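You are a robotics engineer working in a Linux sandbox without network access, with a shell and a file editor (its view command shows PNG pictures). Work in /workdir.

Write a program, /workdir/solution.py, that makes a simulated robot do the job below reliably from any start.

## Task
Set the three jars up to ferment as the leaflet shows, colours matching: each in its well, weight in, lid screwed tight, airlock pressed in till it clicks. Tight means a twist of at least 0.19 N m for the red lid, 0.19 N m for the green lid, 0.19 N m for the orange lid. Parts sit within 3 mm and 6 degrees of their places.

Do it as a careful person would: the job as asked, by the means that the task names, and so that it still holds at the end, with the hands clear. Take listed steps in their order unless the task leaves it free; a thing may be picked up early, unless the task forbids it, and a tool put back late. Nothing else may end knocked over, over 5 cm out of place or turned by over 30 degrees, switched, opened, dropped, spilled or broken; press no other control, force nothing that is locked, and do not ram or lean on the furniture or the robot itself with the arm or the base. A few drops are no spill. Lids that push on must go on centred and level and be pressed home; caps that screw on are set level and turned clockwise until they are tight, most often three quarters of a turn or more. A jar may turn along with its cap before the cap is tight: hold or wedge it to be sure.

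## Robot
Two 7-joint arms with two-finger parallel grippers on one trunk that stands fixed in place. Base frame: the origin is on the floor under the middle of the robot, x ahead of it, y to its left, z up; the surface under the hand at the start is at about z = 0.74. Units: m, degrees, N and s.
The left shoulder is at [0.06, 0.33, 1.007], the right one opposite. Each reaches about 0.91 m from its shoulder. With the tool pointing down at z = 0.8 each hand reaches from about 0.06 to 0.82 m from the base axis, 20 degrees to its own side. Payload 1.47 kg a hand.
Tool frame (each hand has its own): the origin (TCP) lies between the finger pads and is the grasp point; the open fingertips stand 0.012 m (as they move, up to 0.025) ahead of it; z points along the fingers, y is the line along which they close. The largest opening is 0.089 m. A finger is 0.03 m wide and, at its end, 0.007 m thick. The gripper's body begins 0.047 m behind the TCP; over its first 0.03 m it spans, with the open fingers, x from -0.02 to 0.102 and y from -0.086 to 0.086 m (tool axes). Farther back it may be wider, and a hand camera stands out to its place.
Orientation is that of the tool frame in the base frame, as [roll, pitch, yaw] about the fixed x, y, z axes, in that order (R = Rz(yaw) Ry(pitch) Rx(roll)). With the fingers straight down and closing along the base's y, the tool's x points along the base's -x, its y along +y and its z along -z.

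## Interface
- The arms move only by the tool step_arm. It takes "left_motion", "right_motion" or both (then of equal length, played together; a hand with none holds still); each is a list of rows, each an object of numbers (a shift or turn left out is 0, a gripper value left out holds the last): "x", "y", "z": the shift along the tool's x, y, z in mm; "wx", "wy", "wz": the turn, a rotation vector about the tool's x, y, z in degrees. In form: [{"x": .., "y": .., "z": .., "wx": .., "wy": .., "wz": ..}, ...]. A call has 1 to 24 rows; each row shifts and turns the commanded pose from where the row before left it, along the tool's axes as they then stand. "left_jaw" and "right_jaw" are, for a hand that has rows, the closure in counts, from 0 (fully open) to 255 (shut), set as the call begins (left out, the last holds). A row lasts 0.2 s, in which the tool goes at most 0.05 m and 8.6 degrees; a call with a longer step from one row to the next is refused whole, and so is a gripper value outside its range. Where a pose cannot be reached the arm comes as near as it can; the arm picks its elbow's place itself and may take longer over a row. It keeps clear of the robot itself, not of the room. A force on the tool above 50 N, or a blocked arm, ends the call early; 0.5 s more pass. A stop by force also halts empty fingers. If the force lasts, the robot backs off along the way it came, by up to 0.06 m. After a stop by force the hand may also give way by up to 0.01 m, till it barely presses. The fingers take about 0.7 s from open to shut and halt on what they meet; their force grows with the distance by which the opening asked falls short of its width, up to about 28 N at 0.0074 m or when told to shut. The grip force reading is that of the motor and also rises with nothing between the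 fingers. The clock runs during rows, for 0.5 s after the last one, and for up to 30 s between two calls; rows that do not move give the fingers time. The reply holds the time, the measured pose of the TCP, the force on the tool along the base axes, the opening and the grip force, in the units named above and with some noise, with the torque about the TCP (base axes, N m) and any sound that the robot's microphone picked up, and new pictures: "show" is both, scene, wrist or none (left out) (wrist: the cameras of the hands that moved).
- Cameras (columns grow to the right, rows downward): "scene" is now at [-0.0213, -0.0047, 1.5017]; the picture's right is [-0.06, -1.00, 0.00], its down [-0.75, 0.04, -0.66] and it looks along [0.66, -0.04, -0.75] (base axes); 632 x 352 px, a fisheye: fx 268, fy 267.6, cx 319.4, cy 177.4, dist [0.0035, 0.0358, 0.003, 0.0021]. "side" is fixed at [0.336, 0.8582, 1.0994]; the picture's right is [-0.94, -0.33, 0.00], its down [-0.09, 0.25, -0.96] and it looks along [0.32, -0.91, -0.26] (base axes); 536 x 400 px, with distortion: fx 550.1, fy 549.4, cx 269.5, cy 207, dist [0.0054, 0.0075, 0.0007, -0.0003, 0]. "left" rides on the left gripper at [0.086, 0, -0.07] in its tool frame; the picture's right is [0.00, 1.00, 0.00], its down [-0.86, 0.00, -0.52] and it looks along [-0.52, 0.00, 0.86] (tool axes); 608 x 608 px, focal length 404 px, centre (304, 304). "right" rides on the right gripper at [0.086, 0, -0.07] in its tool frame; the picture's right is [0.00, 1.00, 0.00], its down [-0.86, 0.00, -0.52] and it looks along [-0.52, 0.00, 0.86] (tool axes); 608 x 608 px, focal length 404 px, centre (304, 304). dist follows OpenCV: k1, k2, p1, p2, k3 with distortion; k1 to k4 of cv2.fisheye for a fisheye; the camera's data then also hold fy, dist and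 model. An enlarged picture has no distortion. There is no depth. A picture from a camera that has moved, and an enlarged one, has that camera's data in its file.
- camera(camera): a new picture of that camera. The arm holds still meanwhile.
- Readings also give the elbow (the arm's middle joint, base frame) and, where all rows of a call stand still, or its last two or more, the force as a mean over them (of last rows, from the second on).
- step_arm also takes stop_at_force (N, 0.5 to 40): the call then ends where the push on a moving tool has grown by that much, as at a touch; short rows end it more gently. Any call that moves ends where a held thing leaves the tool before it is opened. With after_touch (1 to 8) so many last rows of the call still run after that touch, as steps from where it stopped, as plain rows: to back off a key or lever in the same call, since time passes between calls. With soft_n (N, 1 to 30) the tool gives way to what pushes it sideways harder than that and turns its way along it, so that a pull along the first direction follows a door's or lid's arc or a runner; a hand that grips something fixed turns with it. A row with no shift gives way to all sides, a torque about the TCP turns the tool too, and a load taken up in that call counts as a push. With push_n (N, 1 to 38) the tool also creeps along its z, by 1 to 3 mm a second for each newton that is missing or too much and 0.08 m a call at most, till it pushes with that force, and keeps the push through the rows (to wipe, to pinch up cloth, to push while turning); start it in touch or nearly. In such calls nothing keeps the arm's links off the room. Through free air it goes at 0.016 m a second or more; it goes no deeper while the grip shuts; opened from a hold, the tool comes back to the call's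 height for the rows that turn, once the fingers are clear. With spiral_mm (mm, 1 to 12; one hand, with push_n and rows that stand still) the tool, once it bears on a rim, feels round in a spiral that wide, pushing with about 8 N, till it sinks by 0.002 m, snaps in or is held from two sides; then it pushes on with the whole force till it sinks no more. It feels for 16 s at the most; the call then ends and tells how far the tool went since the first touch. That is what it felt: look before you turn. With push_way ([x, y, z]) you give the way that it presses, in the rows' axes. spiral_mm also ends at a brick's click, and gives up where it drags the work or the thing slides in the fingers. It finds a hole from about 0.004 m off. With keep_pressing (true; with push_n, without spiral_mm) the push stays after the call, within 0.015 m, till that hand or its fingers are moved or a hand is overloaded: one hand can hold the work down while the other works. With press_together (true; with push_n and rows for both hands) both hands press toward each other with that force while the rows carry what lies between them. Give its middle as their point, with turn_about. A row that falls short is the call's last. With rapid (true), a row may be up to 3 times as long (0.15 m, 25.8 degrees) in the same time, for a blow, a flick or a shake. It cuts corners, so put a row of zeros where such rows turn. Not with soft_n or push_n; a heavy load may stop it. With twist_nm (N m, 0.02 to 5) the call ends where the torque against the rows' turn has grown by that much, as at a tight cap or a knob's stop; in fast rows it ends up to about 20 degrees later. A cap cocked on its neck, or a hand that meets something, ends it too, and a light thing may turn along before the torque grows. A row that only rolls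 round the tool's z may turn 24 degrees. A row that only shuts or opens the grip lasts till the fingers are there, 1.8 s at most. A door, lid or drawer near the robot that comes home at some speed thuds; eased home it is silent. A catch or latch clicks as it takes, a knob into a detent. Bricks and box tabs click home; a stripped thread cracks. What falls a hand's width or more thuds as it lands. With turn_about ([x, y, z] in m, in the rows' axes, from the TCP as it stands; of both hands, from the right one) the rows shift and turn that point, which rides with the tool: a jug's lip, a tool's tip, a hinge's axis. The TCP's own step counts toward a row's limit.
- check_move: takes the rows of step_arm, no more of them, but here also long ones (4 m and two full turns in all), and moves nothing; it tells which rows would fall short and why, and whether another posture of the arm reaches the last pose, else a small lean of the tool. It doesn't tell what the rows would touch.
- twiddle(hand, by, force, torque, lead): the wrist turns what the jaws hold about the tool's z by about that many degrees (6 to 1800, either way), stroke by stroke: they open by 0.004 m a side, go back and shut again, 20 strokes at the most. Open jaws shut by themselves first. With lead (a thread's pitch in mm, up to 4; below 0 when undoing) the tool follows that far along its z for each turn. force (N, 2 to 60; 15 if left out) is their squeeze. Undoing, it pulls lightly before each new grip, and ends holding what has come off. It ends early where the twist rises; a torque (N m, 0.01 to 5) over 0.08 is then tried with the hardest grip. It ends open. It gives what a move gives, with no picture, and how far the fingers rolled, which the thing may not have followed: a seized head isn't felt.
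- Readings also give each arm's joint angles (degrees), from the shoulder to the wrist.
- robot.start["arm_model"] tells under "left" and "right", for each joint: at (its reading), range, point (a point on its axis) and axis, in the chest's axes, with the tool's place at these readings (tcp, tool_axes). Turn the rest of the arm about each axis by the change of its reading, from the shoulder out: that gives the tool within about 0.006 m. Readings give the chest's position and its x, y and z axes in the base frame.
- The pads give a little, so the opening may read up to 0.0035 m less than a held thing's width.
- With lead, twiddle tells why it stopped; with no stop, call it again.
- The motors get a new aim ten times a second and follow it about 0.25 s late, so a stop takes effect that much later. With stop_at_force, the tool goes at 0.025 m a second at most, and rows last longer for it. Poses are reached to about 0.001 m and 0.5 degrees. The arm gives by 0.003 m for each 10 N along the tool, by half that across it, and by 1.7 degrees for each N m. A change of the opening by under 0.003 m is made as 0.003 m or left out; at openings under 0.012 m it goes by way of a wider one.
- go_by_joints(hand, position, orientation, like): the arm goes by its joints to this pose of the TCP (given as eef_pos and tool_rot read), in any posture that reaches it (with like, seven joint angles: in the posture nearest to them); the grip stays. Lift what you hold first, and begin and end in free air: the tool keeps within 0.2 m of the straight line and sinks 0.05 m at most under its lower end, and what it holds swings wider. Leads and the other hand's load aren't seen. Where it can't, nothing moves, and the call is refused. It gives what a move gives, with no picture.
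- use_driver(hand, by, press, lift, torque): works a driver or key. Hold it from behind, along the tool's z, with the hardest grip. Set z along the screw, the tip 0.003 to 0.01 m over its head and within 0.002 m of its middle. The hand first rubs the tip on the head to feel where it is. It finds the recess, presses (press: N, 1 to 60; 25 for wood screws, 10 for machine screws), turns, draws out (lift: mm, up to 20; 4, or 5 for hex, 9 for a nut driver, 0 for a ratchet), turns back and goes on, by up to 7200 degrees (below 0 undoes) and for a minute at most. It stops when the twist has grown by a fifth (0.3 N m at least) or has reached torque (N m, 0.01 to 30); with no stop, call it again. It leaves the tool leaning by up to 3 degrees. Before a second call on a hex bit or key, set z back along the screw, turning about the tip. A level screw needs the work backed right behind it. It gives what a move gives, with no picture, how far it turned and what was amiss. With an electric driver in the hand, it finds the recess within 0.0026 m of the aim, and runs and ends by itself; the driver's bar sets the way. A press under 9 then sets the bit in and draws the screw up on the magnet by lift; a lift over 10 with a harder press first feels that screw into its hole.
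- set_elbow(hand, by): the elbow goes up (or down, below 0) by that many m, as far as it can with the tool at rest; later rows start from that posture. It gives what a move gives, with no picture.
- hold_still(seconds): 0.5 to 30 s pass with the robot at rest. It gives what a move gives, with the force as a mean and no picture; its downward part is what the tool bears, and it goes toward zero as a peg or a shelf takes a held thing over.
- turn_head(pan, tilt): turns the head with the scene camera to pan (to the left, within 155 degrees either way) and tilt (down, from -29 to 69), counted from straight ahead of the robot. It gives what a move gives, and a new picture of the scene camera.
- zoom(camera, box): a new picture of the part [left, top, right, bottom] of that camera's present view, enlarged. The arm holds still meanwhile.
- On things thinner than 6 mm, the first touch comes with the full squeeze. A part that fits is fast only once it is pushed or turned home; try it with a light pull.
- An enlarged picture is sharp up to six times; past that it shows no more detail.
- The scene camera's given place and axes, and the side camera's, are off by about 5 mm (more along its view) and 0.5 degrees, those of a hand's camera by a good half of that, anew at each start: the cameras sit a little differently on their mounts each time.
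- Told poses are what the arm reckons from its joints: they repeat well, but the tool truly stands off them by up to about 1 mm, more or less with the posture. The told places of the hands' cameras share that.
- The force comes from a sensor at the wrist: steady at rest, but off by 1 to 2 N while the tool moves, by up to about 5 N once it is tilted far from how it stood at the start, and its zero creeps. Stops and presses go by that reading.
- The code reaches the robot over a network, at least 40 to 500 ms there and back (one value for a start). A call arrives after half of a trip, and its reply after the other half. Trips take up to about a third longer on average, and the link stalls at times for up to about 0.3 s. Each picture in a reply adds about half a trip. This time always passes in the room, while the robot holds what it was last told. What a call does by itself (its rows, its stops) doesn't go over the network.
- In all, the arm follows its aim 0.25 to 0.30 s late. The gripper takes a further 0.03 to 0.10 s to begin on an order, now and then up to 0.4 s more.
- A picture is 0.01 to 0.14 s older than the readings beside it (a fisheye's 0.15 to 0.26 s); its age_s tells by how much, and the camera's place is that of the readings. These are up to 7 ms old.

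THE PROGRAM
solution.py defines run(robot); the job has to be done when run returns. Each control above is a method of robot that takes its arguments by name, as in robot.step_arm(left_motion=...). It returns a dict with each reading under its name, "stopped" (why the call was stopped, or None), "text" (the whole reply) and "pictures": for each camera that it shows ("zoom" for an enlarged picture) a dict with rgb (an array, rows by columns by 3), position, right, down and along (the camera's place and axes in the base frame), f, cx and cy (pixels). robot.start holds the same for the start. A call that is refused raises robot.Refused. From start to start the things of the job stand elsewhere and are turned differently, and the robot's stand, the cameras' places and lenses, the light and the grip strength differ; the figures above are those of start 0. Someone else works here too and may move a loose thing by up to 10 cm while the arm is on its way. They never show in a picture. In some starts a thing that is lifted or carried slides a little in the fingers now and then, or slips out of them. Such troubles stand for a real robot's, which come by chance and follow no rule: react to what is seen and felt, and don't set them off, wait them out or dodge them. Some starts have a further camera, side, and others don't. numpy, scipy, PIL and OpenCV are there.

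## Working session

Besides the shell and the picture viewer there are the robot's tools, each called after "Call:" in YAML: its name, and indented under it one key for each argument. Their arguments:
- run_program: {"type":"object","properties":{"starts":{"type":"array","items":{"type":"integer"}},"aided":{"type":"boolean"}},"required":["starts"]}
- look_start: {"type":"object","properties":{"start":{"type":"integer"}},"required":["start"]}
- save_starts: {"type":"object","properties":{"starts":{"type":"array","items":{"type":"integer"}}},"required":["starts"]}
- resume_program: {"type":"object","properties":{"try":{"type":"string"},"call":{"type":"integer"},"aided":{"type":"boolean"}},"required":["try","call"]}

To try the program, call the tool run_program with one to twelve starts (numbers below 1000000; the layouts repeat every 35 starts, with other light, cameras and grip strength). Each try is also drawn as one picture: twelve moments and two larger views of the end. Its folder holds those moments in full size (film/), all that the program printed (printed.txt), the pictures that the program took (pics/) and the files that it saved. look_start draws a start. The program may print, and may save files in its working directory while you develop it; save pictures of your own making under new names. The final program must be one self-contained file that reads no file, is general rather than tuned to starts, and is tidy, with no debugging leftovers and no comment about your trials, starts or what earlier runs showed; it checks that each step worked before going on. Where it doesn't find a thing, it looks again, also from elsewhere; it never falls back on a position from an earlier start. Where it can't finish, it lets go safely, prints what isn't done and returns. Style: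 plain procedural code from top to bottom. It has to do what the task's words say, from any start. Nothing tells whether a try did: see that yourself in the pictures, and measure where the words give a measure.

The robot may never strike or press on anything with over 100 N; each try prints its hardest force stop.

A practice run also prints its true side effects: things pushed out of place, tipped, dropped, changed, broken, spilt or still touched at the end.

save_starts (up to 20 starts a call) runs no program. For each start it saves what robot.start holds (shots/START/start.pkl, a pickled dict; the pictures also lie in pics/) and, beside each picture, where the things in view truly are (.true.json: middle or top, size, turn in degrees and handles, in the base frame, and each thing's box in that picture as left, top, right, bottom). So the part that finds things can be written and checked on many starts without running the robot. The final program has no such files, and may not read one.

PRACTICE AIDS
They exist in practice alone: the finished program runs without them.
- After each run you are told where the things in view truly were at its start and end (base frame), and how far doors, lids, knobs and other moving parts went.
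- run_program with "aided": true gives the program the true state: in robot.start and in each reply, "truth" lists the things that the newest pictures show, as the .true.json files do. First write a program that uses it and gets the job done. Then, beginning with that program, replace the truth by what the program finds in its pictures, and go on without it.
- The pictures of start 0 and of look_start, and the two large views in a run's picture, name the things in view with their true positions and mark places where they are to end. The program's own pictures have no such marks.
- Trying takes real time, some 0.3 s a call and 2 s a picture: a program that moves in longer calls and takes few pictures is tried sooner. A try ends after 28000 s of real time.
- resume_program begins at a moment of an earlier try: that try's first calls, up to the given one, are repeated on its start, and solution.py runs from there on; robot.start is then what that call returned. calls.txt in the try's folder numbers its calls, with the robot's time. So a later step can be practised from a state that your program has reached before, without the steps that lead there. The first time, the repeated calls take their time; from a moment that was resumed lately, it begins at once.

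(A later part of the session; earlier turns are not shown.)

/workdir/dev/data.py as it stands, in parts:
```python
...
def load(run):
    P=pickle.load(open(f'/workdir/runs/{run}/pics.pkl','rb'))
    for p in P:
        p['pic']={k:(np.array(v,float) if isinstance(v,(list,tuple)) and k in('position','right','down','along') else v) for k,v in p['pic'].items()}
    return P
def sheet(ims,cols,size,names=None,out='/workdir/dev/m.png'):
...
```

View /workdir/start0/pics/000_scene.png

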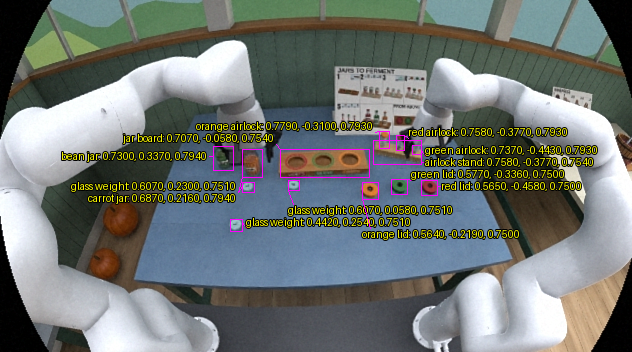

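```bash
cd /workdir && cat dev/e9.py && ls runs/012_start1 runs/011_start6 shots | head -60 && python3 -c "
import sys; sys.path.insert(0,'dev')
from data import *
P=load('012_start1')
print([p['tag'] for p in P])
for t in P[3]['truth']: print(t)
"
```

```text
JN={'red':'beet jar','green':'bean jar','orange':'carrot jar'}
def snap(h,tag):
    r=call('camera',camera=h); 
    if 'lid t' not in tag: PICS.append(dict(tag=tag,hand=h,pic=r['pictures'][h],truth=r['truth'],n=state['robot'].n)); log('SNAP',len(PICS)-1,tag)
def head(tag,box):
    r=call('zoom',camera='scene',box=box); PICS.append(dict(tag=tag,hand='scene',pic=r['pictures']['zoom'],truth=r['truth'],n=state['robot'].n)); log('SNAP',len(PICS)-1,tag)
def C(name,near=None): return np.array(true(name,near)['centre'])
def well(c):
    b=true('jar board'); return np.array(b['centre'])+way(b['yaw'])*WELL_PITCH*(COLOURS.index(c)-1)
def work():
    for h in ('right','left'): swing_to(h,parking(h),bearing(h,parking(h)),0.0)
    call('turn_head',pan=0,tilt=48)
    head('head',[180,40,460,320]); head('headL',[170,90,350,270]); head('headR',[290,90,470,270])
    ALL=state['robot'].truth
    for h in ('right','left'):
        c=at(well('green'),0.97)+[-0.075,0.03*SIDE[h],0]; a=bearing(h,c)
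        move(h,c+[0.0,0.12*SIDE[h],0],a,15); snap(h,'spin')
        for sp in (-120,0,120):
            move(h,c,a+sp,0,turn=8.4); snap(h,'spin')
        move(h,c,a,0,turn=8.4)
        if h=='right': park(h)
    h='left'; CAM=np.array([0.086,0,-0.07])
    def over(h,p,zs,tag,t=15,**o):
        t=max(t,least_lean(h,at(p,0.93)-0.05*way(bearing(h,p))))
        for z in zs: travel(h,at(p,z),bearing(h,p),t,1.02,CAM,**o) if z==zs[0] else move(h,at(p,z),point=CAM); snap(h,tag)
    for c in ('orange','green','red'):
        j=C(JN[c]); w=well(c); t=max(15,least_lean(h,at(j,0.90)),least_lean(h,at(w,0.94)))
        over(h,j,(1.06,1.02,0.99),'top jar '+c,gap=FULL_GAP)
        j=C(JN[c]); move(h,at(j,0.895),bearing(h,j),t); lower(h,0.815,TCP,6,step=0.01); snap(h,'jar low '+c)
        set_gap(h,0); travel(h,at(w,0.935)-0.09*way(bearing(h,w)),bearing(h,w),t,0.935,step=0.03); snap(h,'jar held '+c)
        move(h,at(w,0.935)); lower(h,0.815,TCP,4); set_gap(h,FULL_GAP); lift(h,0.91)
        over(h,w,(1.06,1.02,1.0,0.985),'top well '+c); logtruth('jar')
    ws=sorted([np.array(t['centre']) for t in ALL if 'weight' in t['name']],key=lambda p:-p[1])
    tip=fingertip(KNOB_WIDTH)
    def fallen(h,name,near,**o):
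        call('hold_still',seconds=2); snap(h,'fall'); call('camera',camera='scene'); p=C(name,near); logtruth(name)
        call('hold_still',seconds=3); call('camera',camera='scene'); p=C(name,p); logtruth(name)
        try: over(h,p,(1.02,0.93),'fallen '+name,t=20,gap=FULL_GAP)
        except Trouble as e: log(e)
        lift(h,0.93)
    for i,w in enumerate(ws):
        t=least_lean(h,at(w,0.9)); over(h,w,(0.98,0.9),'top weight',gap=0.04); w=C('glass weight',w)
        move(h,at(w,0.78),lean=t,point=tip); lower(h,0.757,tip,5); set_gap(h,0)
        if i==0:
            j=C(JN['red']); lift(h,0.885,tip); over(h,j,(1.02,),'top well held red',t=12); move(h,at(j,0.878),lean=least_lean(h,at(j,0.905),limit=0.638),point=tip)
            lower(h,0.8362,tip,3); set_gap(h,0.019); lift(h,0.88,tip); over(h,j,(1.06,1.02,1.0,0.985),'top weighted red'); logtruth('weight',JN['red'])
        else:
            lift(h,0.885,tip); move(h,at((0.55,0.05+0.15*i),0.885),lean=10*i,point=tip); move(h,at((0.55,0.15*i),0.885),point=tip,gap=0.04,free=False,step=0.02); follow_reading(h,1); fallen(h,'glass weight',(0.55,0.15*i))
    for c in ('red','green'):
        j=C(JN[c]); t=max(15,least_lean(h,at(j,0.94))); travel(h,at(j,0.90),bearing(h,j),t,0.92,gap=FULL_GAP); lower(h,0.825,TCP,6,step=0.01); set_gap(h,0)
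        if c=='red': travel(h,at((0.7,0.25),0.855),0,t,0.94); move(h,at((0.7,0.30),0.855),gap=FULL_GAP,free=False,step=0.02)
        else: travel(h,at((0.6,0.40),0.94),0,t,0.94); move(h,at((0.65,0.40),0.94),gap=FULL_GAP,free=False,step=0.02)
        follow_reading(h,1); lift(h,0.95); fallen(h,JN[c],None)
    park(h); h='right'; tip=fingertip(0.06)
    for i,c in enumerate(COLOURS):
        s=C(c+' lid'); over(h,s,(0.98,),'top lid '+c,gap=FULL_GAP); s=C(c+' lid'); move(h,at(s,0.78),lean=10,point=tip); lower(h,0.746,tip,6); set_gap(h,0)
        lift(h,0.885,tip); move(h,at((0.50,-0.45+0.13*i),0.885),lean=10+15*i,point=tip); move(h,at((0.50,-0.42+0.13*i),0.885),point=tip,gap=FULL_GAP,free=False,step=0.02); follow_reading(h,1); fallen(h,c+' lid',None)
    for i,c in enumerate(COLOURS):
        s=C(c+' airlock'); over(h,s,(1.02,),'top airlock '+c,gap=0.055); s=C(c+' airlock'); t=max(20,least_lean(h,at(s,0.93))); move(h,at(s,0.87),lean=t); lower(h,0.825,TCP,5,step=0.01); set_gap(h,0)
        lift(h,0.95); move(h,at((0.6,-0.4+0.15*i),0.95)); move(h,at((0.6,-0.36+0.15*i),0.95),gap=0.06,free=False,step=0.02); follow_reading(h,1); fallen(h,c+' airlock',None)
    park(h); head('fell',[180,40,460,320]); head('fellL',[170,90,350,270]); head('fellR',[290,90,470,270]); logtruth('')
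def run(robot):
    state['robot']=Proxy(robot); state['reading']=robot.start
    try: work()
    finally: pickle.dump(PICS,open('pics.pkl','wb'))
runs/011_start6:
calls.txt
film
film.png
log.txt
pics
pics.pkl
printed.txt
solution.py

runs/012_start1:
calls.txt
film
film.png
log.txt
pics
pics.pkl
printed.txt
solution.py

shots:
0
1
10
11
12
13
14
15
16
17
18
19
2
3
4
5
6
7
8
9
['head', 'headL', 'headR', 'spin', 'spin', 'spin', 'spin', 'spin', 'spin', 'spin', 'spin', 'top jar orange', 'top jar orange', 'top jar orange', 'jar low orange', 'jar held orange', 'top well orange', 'top well orange', 'top well orange', 'top well orange', 'top jar green', 'top jar green', 'top jar green', 'jar low green', 'jar held green', 'top well green', 'top well green', 'top well green', 'top well green', 'top jar red', 'top jar red', 'top jar red', 'jar low red', 'jar held red', 'top well red', 'top well red', 'top well red', 'top well red', 'top weight', 'top weight', 'top well held red', 'top weighted red', 'top weighted red', 'top weighted red', 'top weighted red', 'top weight', 'top weight', 'fall', 'fallen glass weight', 'fallen glass weight', 'top weight', 'top weight', 'fall', 'fallen glass weight', 'fallen glass weight', 'fall', 'fallen beet jar', 'fallen beet jar', 'fall', 'fallen bean jar', 'fallen bean jar', 'top lid red', 'fall', 'fallen red lid', 'fallen red lid', 'top lid green', 'fall', 'fallen green lid', 'fallen green lid', 'top lid orange', 'fall', 'fallen orange lid', 'fallen orange lid', 'top airlock red', 'fall', 'fallen red airlock', 'fallen red airlock', 'top airlock green', 'fall', 'fallen green airlock', 'fallen green airlock', 'top airlock orange', 'fall', 'fallen orange airlock', 'fallen orange airlock', 'fell', 'fellL', 'fellR']
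{'name': 'jar board', 'centre': [0.685, -0.045, 0.754], 'size': [0.34, 0.11, 0.028], 'yaw': -86.0, 'tilt': 0, 'foot_top_z': [0.74, 0.768]}
{'name': 'beet jar', 'centre': [0.825, 0.263, 0.794], 'size': [0.063, 0.063, 0.108], 'yaw': -49.0, 'tilt': 0, 'foot_top_z': [0.74, 0.848]}
{'name': 'glass weight', 'centre': [0.472, 0.3, 0.751], 'size': [0.042, 0.042, 0.022], 'yaw': -110.0, 'tilt': 0, 'foot_top_z': [0.74, 0.762]}
{'name': 'bean jar', 'centre': [0.672, 0.309, 0.794], 'size': [0.063, 0.063, 0.108], 'yaw': -122.0, 'tilt': 0, 'foot_top_z': [0.74, 0.848]}
{'name': 'glass weight', 'centre': [0.569, 0.276, 0.751], 'size': [0.042, 0.042, 0.022], 'yaw': -78.0, 'tilt': 0, 'foot_top_z': [0.74, 0.762]}
{'name': 'carrot jar', 'centre': [0.677, 0.208, 0.794], 'size': [0.063, 0.063, 0.108], 'yaw': -105.0, 'tilt': 0, 'foot_top_z': [0.74, 0.848]}
{'name': 'glass weight', 'centre': [0.574, 0.191, 0.751], 'size': [0.042, 0.042, 0.022], 'yaw': -98.0, 'tilt': 0, 'foot_top_z': [0.74, 0.762]}
{'name': 'red lid', 'centre': [0.503, -0.345, 0.75], 'size': [0.06, 0.06, 0.02], 'yaw': -87.0, 'tilt': 0, 'foot_top_z': [0.74, 0.76]}
{'name': 'red airlock', 'centre': [0.709, -0.372, 0.793], 'size': [0.033, 0.033, 0.083], 'yaw': -83.0, 'tilt': 0, 'foot_top_z': [0.752, 0.835]}
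{'name': 'green lid', 'centre': [0.595, -0.371, 0.75], 'size': [0.06, 0.06, 0.02], 'yaw': -72.0, 'tilt': 0, 'foot_top_z': [0.74, 0.76]}
{'name': 'green airlock', 'centre': [0.717, -0.442, 0.793], 'size': [0.033, 0.033, 0.083], 'yaw': -83.0, 'tilt': 0, 'foot_top_z': [0.752, 0.835]}
{'name': 'orange lid', 'centre': [0.542, -0.195, 0.75], 'size': [0.06, 0.06, 0.02], 'yaw': -64.0, 'tilt': 0, 'foot_top_z': [0.74, 0.76]}
{'name': 'orange airlock', 'centre': [0.701, -0.303, 0.793], 'size': [0.033, 0.033, 0.083], 'yaw': -83.0, 'tilt': 0, 'foot_top_z': [0.752, 0.835]}
{'name': 'airlock stand', 'centre': [0.709, -0.372, 0.754], 'size': [0.2, 0.055, 0.028], 'yaw': -83.0, 'tilt': 0, 'foot_top_z': [0.74, 0.768]}
{'name': 'leaflet', 'centre': [0.929, -0.209, 0.873], 'size': [0.42, 0.193, 0.265], 'yaw': -82.0, 'tilt': 0, 'foot_top_z': [0.74, 1.005]}
```

```bash
cd /workdir/dev && python3 -c "
from data import *
ims=[];n=[]
for r in ('012_start1','012_start7'):
    P=load(r)
    for p in P:
        if p['tag'] in('head','headL','fell'): ims.append(p['pic']['rgb']); n.append(r+p['tag'])
sheet(ims,3,632,n)
"
```

```text
(no output)
```

View /workdir/dev/m.png

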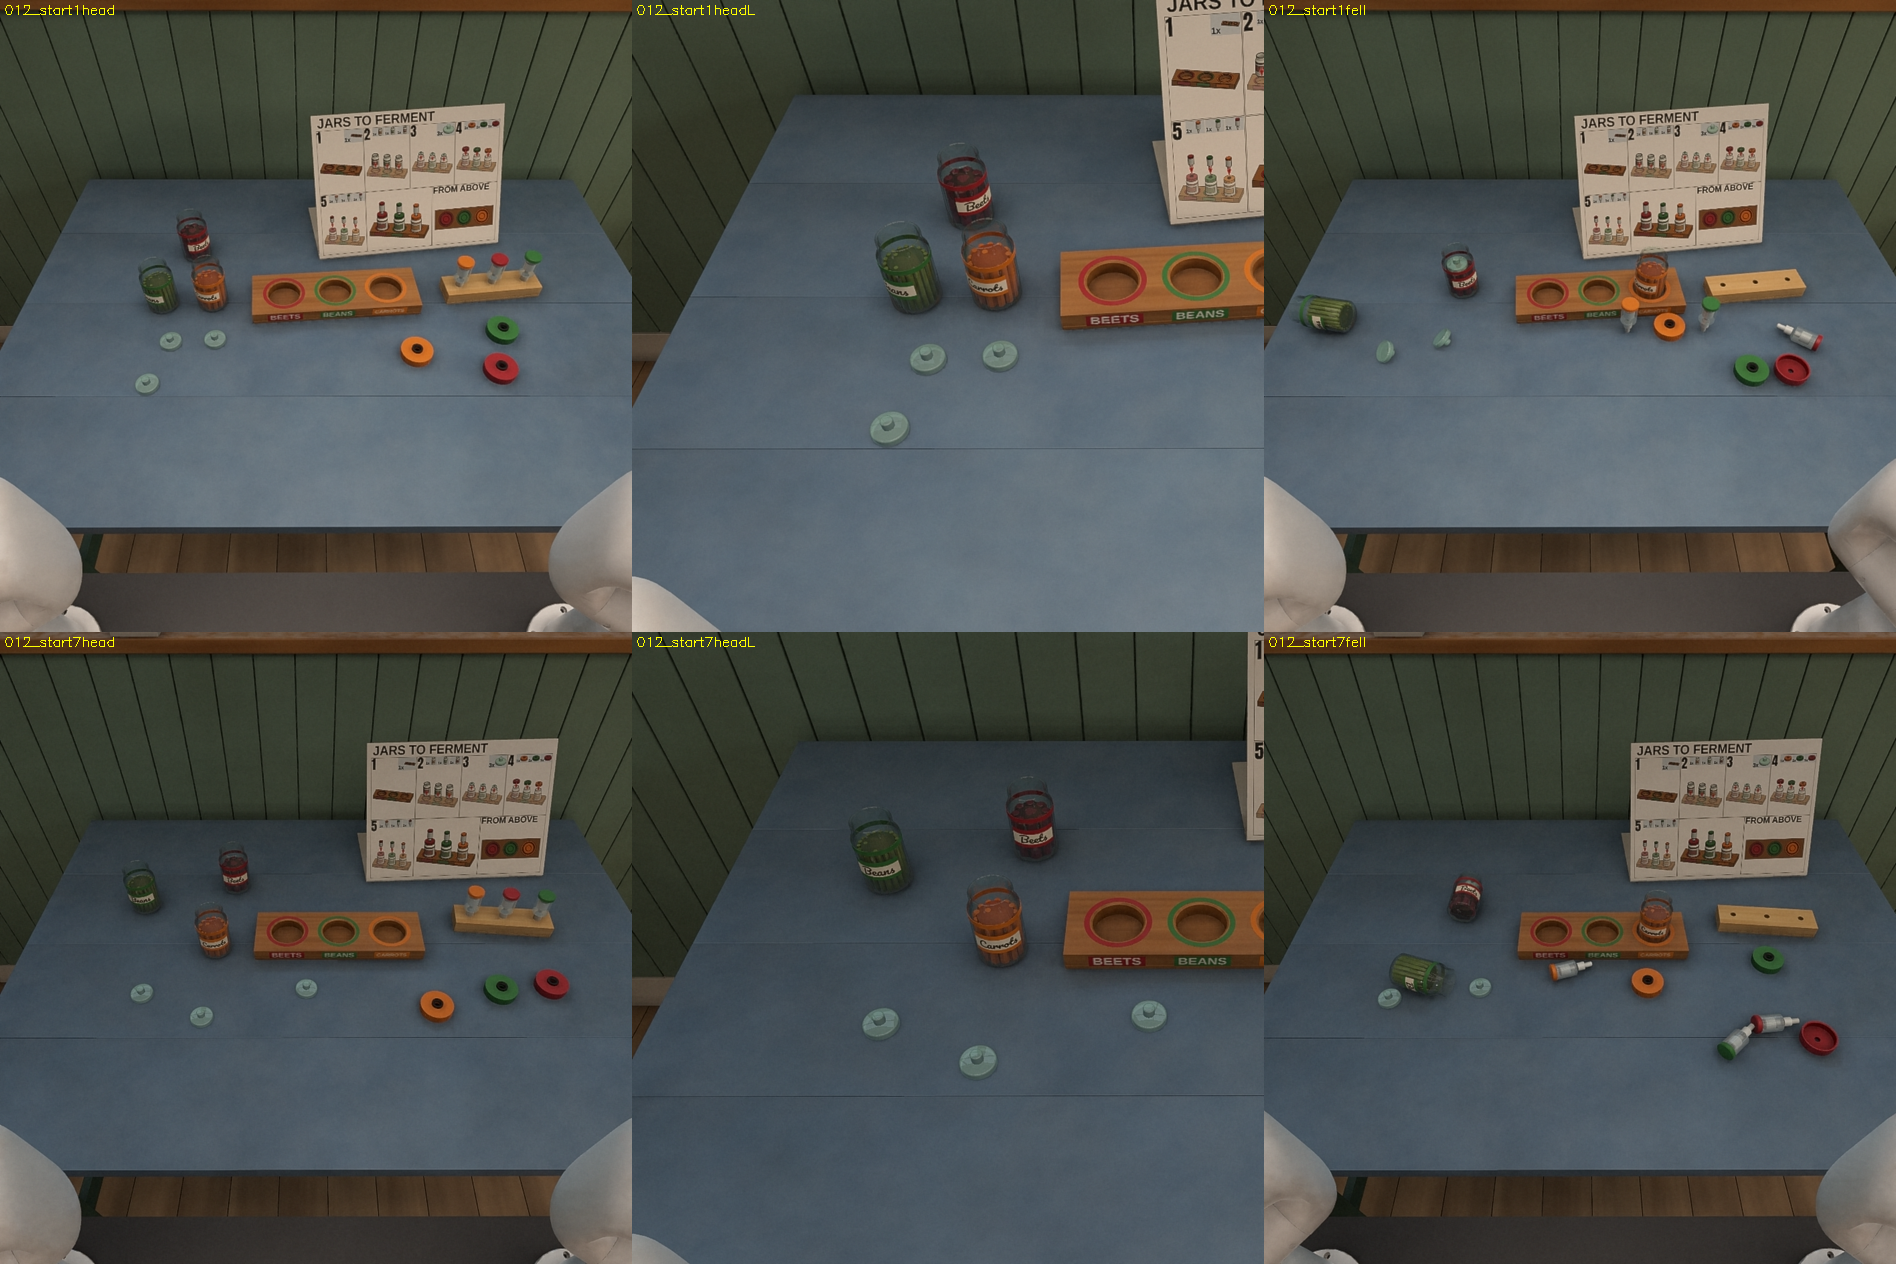

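```bash
cd /workdir/dev && python3 -c "
from data import *
ims=[];n=[]
P=load('012_start1')
for i in (3,5,12,14,15,19,39,41,44,45,49,50,57,60,61,64,73,75,76,80):
    p=P[i]; ims.append(p['pic']['rgb']); n.append(str(i)+p['tag'])
sheet(ims,5,380,n)
"
```

```text
(no output)
```

View /workdir/dev/m.png

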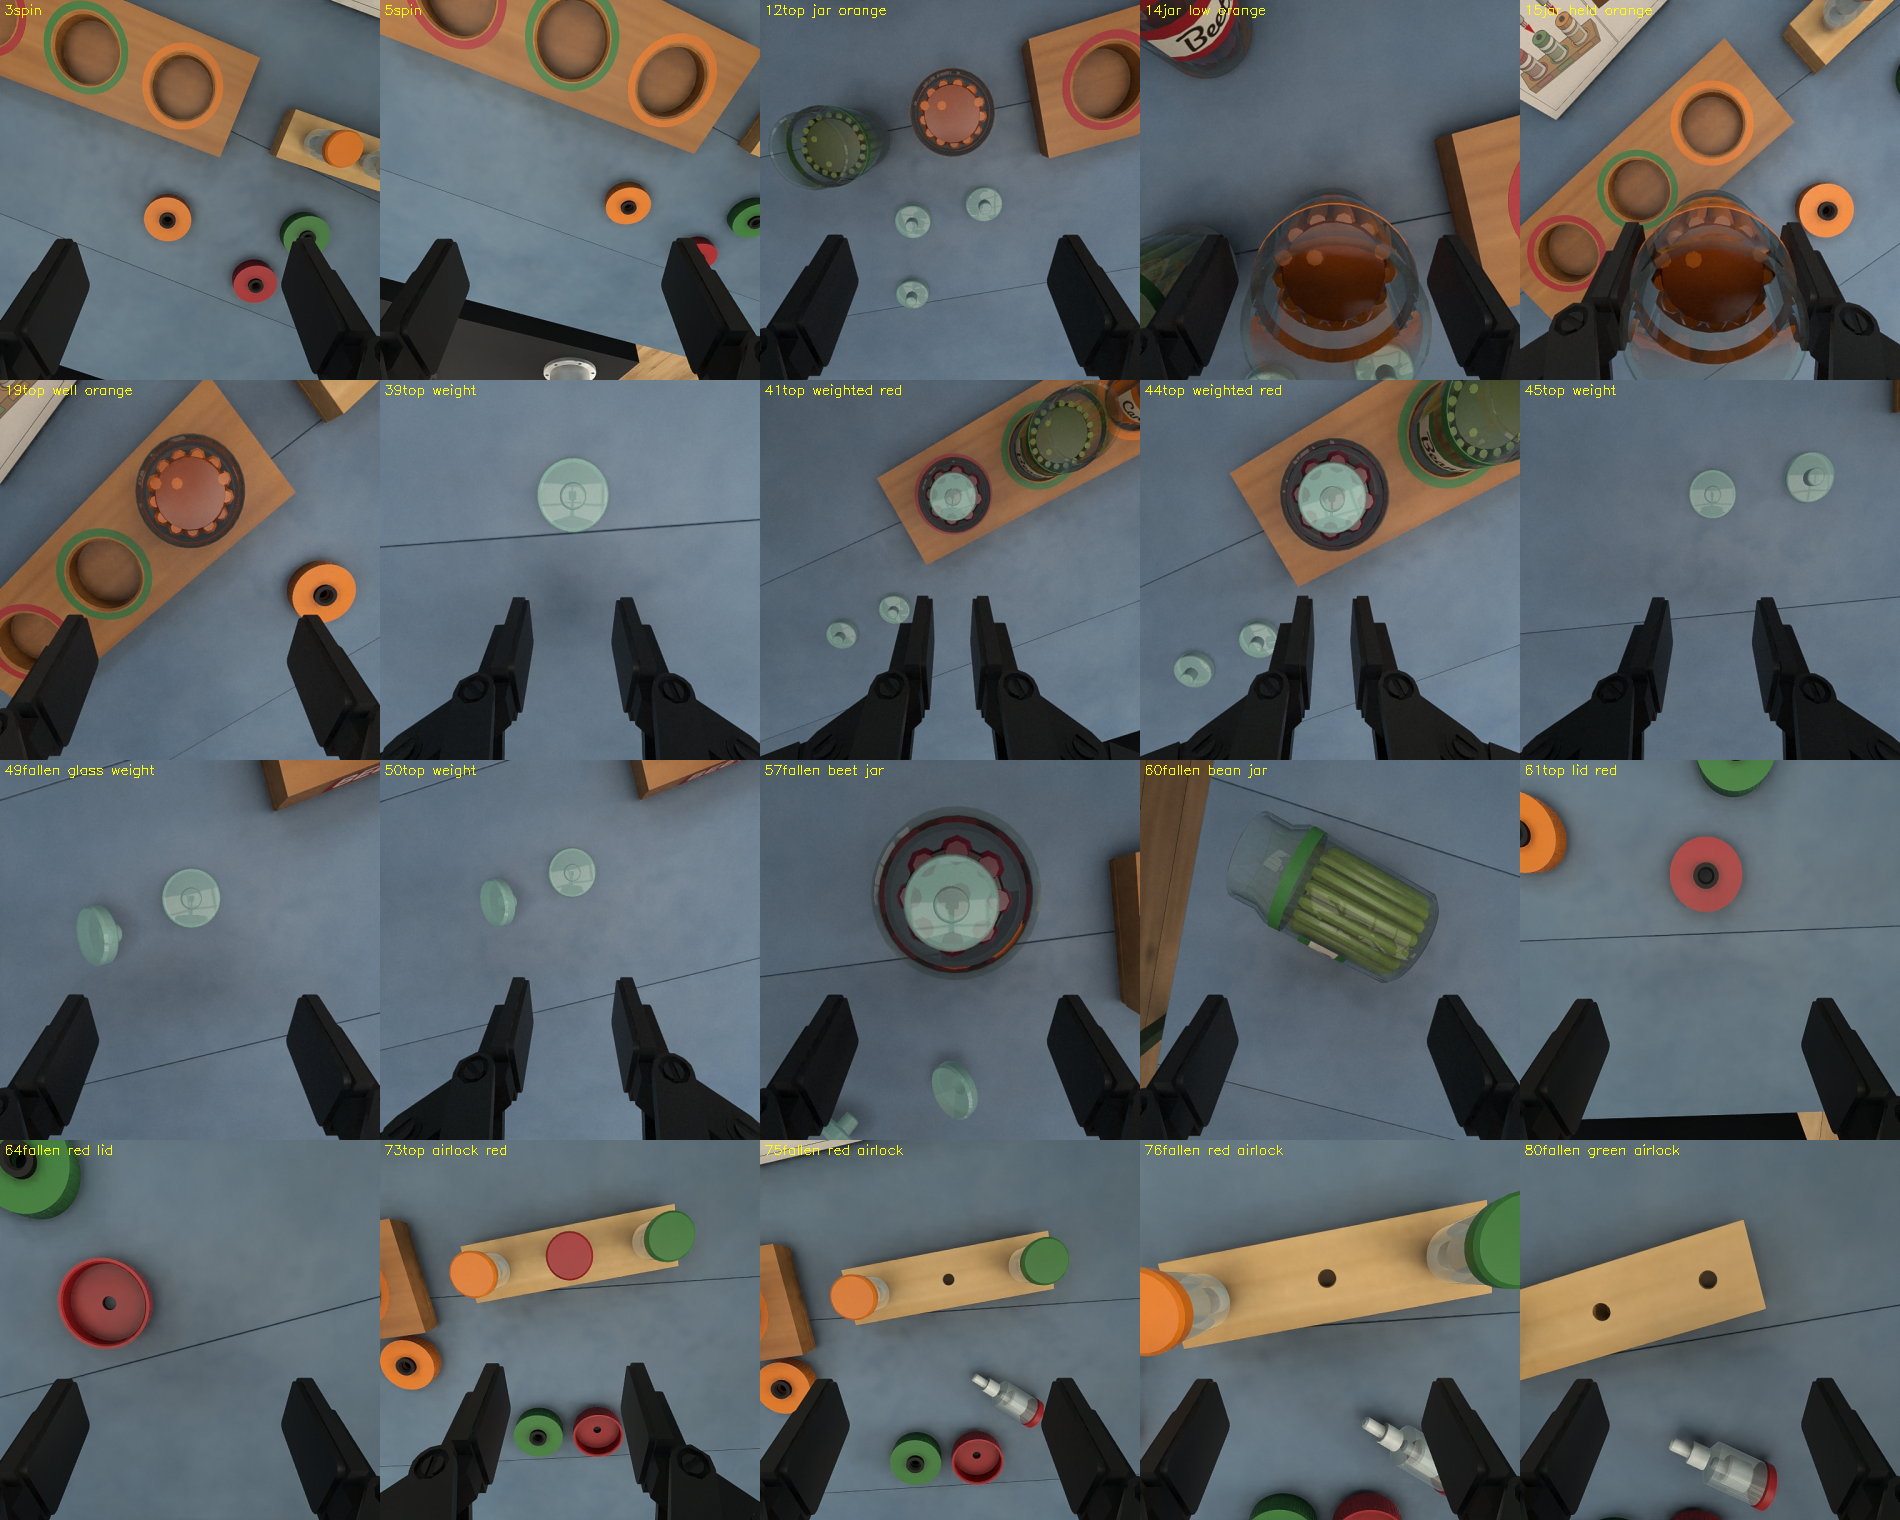

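```bash
cd /workdir/dev && python3 -c "
from data import *
ims=[];n=[]
P=load('011_start6')
want=['weight','weight low','weight held red','weight over red','weight set red','lid red','lid low red','lid held red','lid over red','lid set red','airlock red','airlock low red','airlock held red','airlock over red','airlock set red']
for w in want:
    i=next(k for k,p in enumerate(P) if p['tag']==w); p=P[i]; ims.append(p['pic']['rgb']); n.append(str(i)+p['tag'])
sheet(ims,5,380,n)
"
```

```text
(no output)
```

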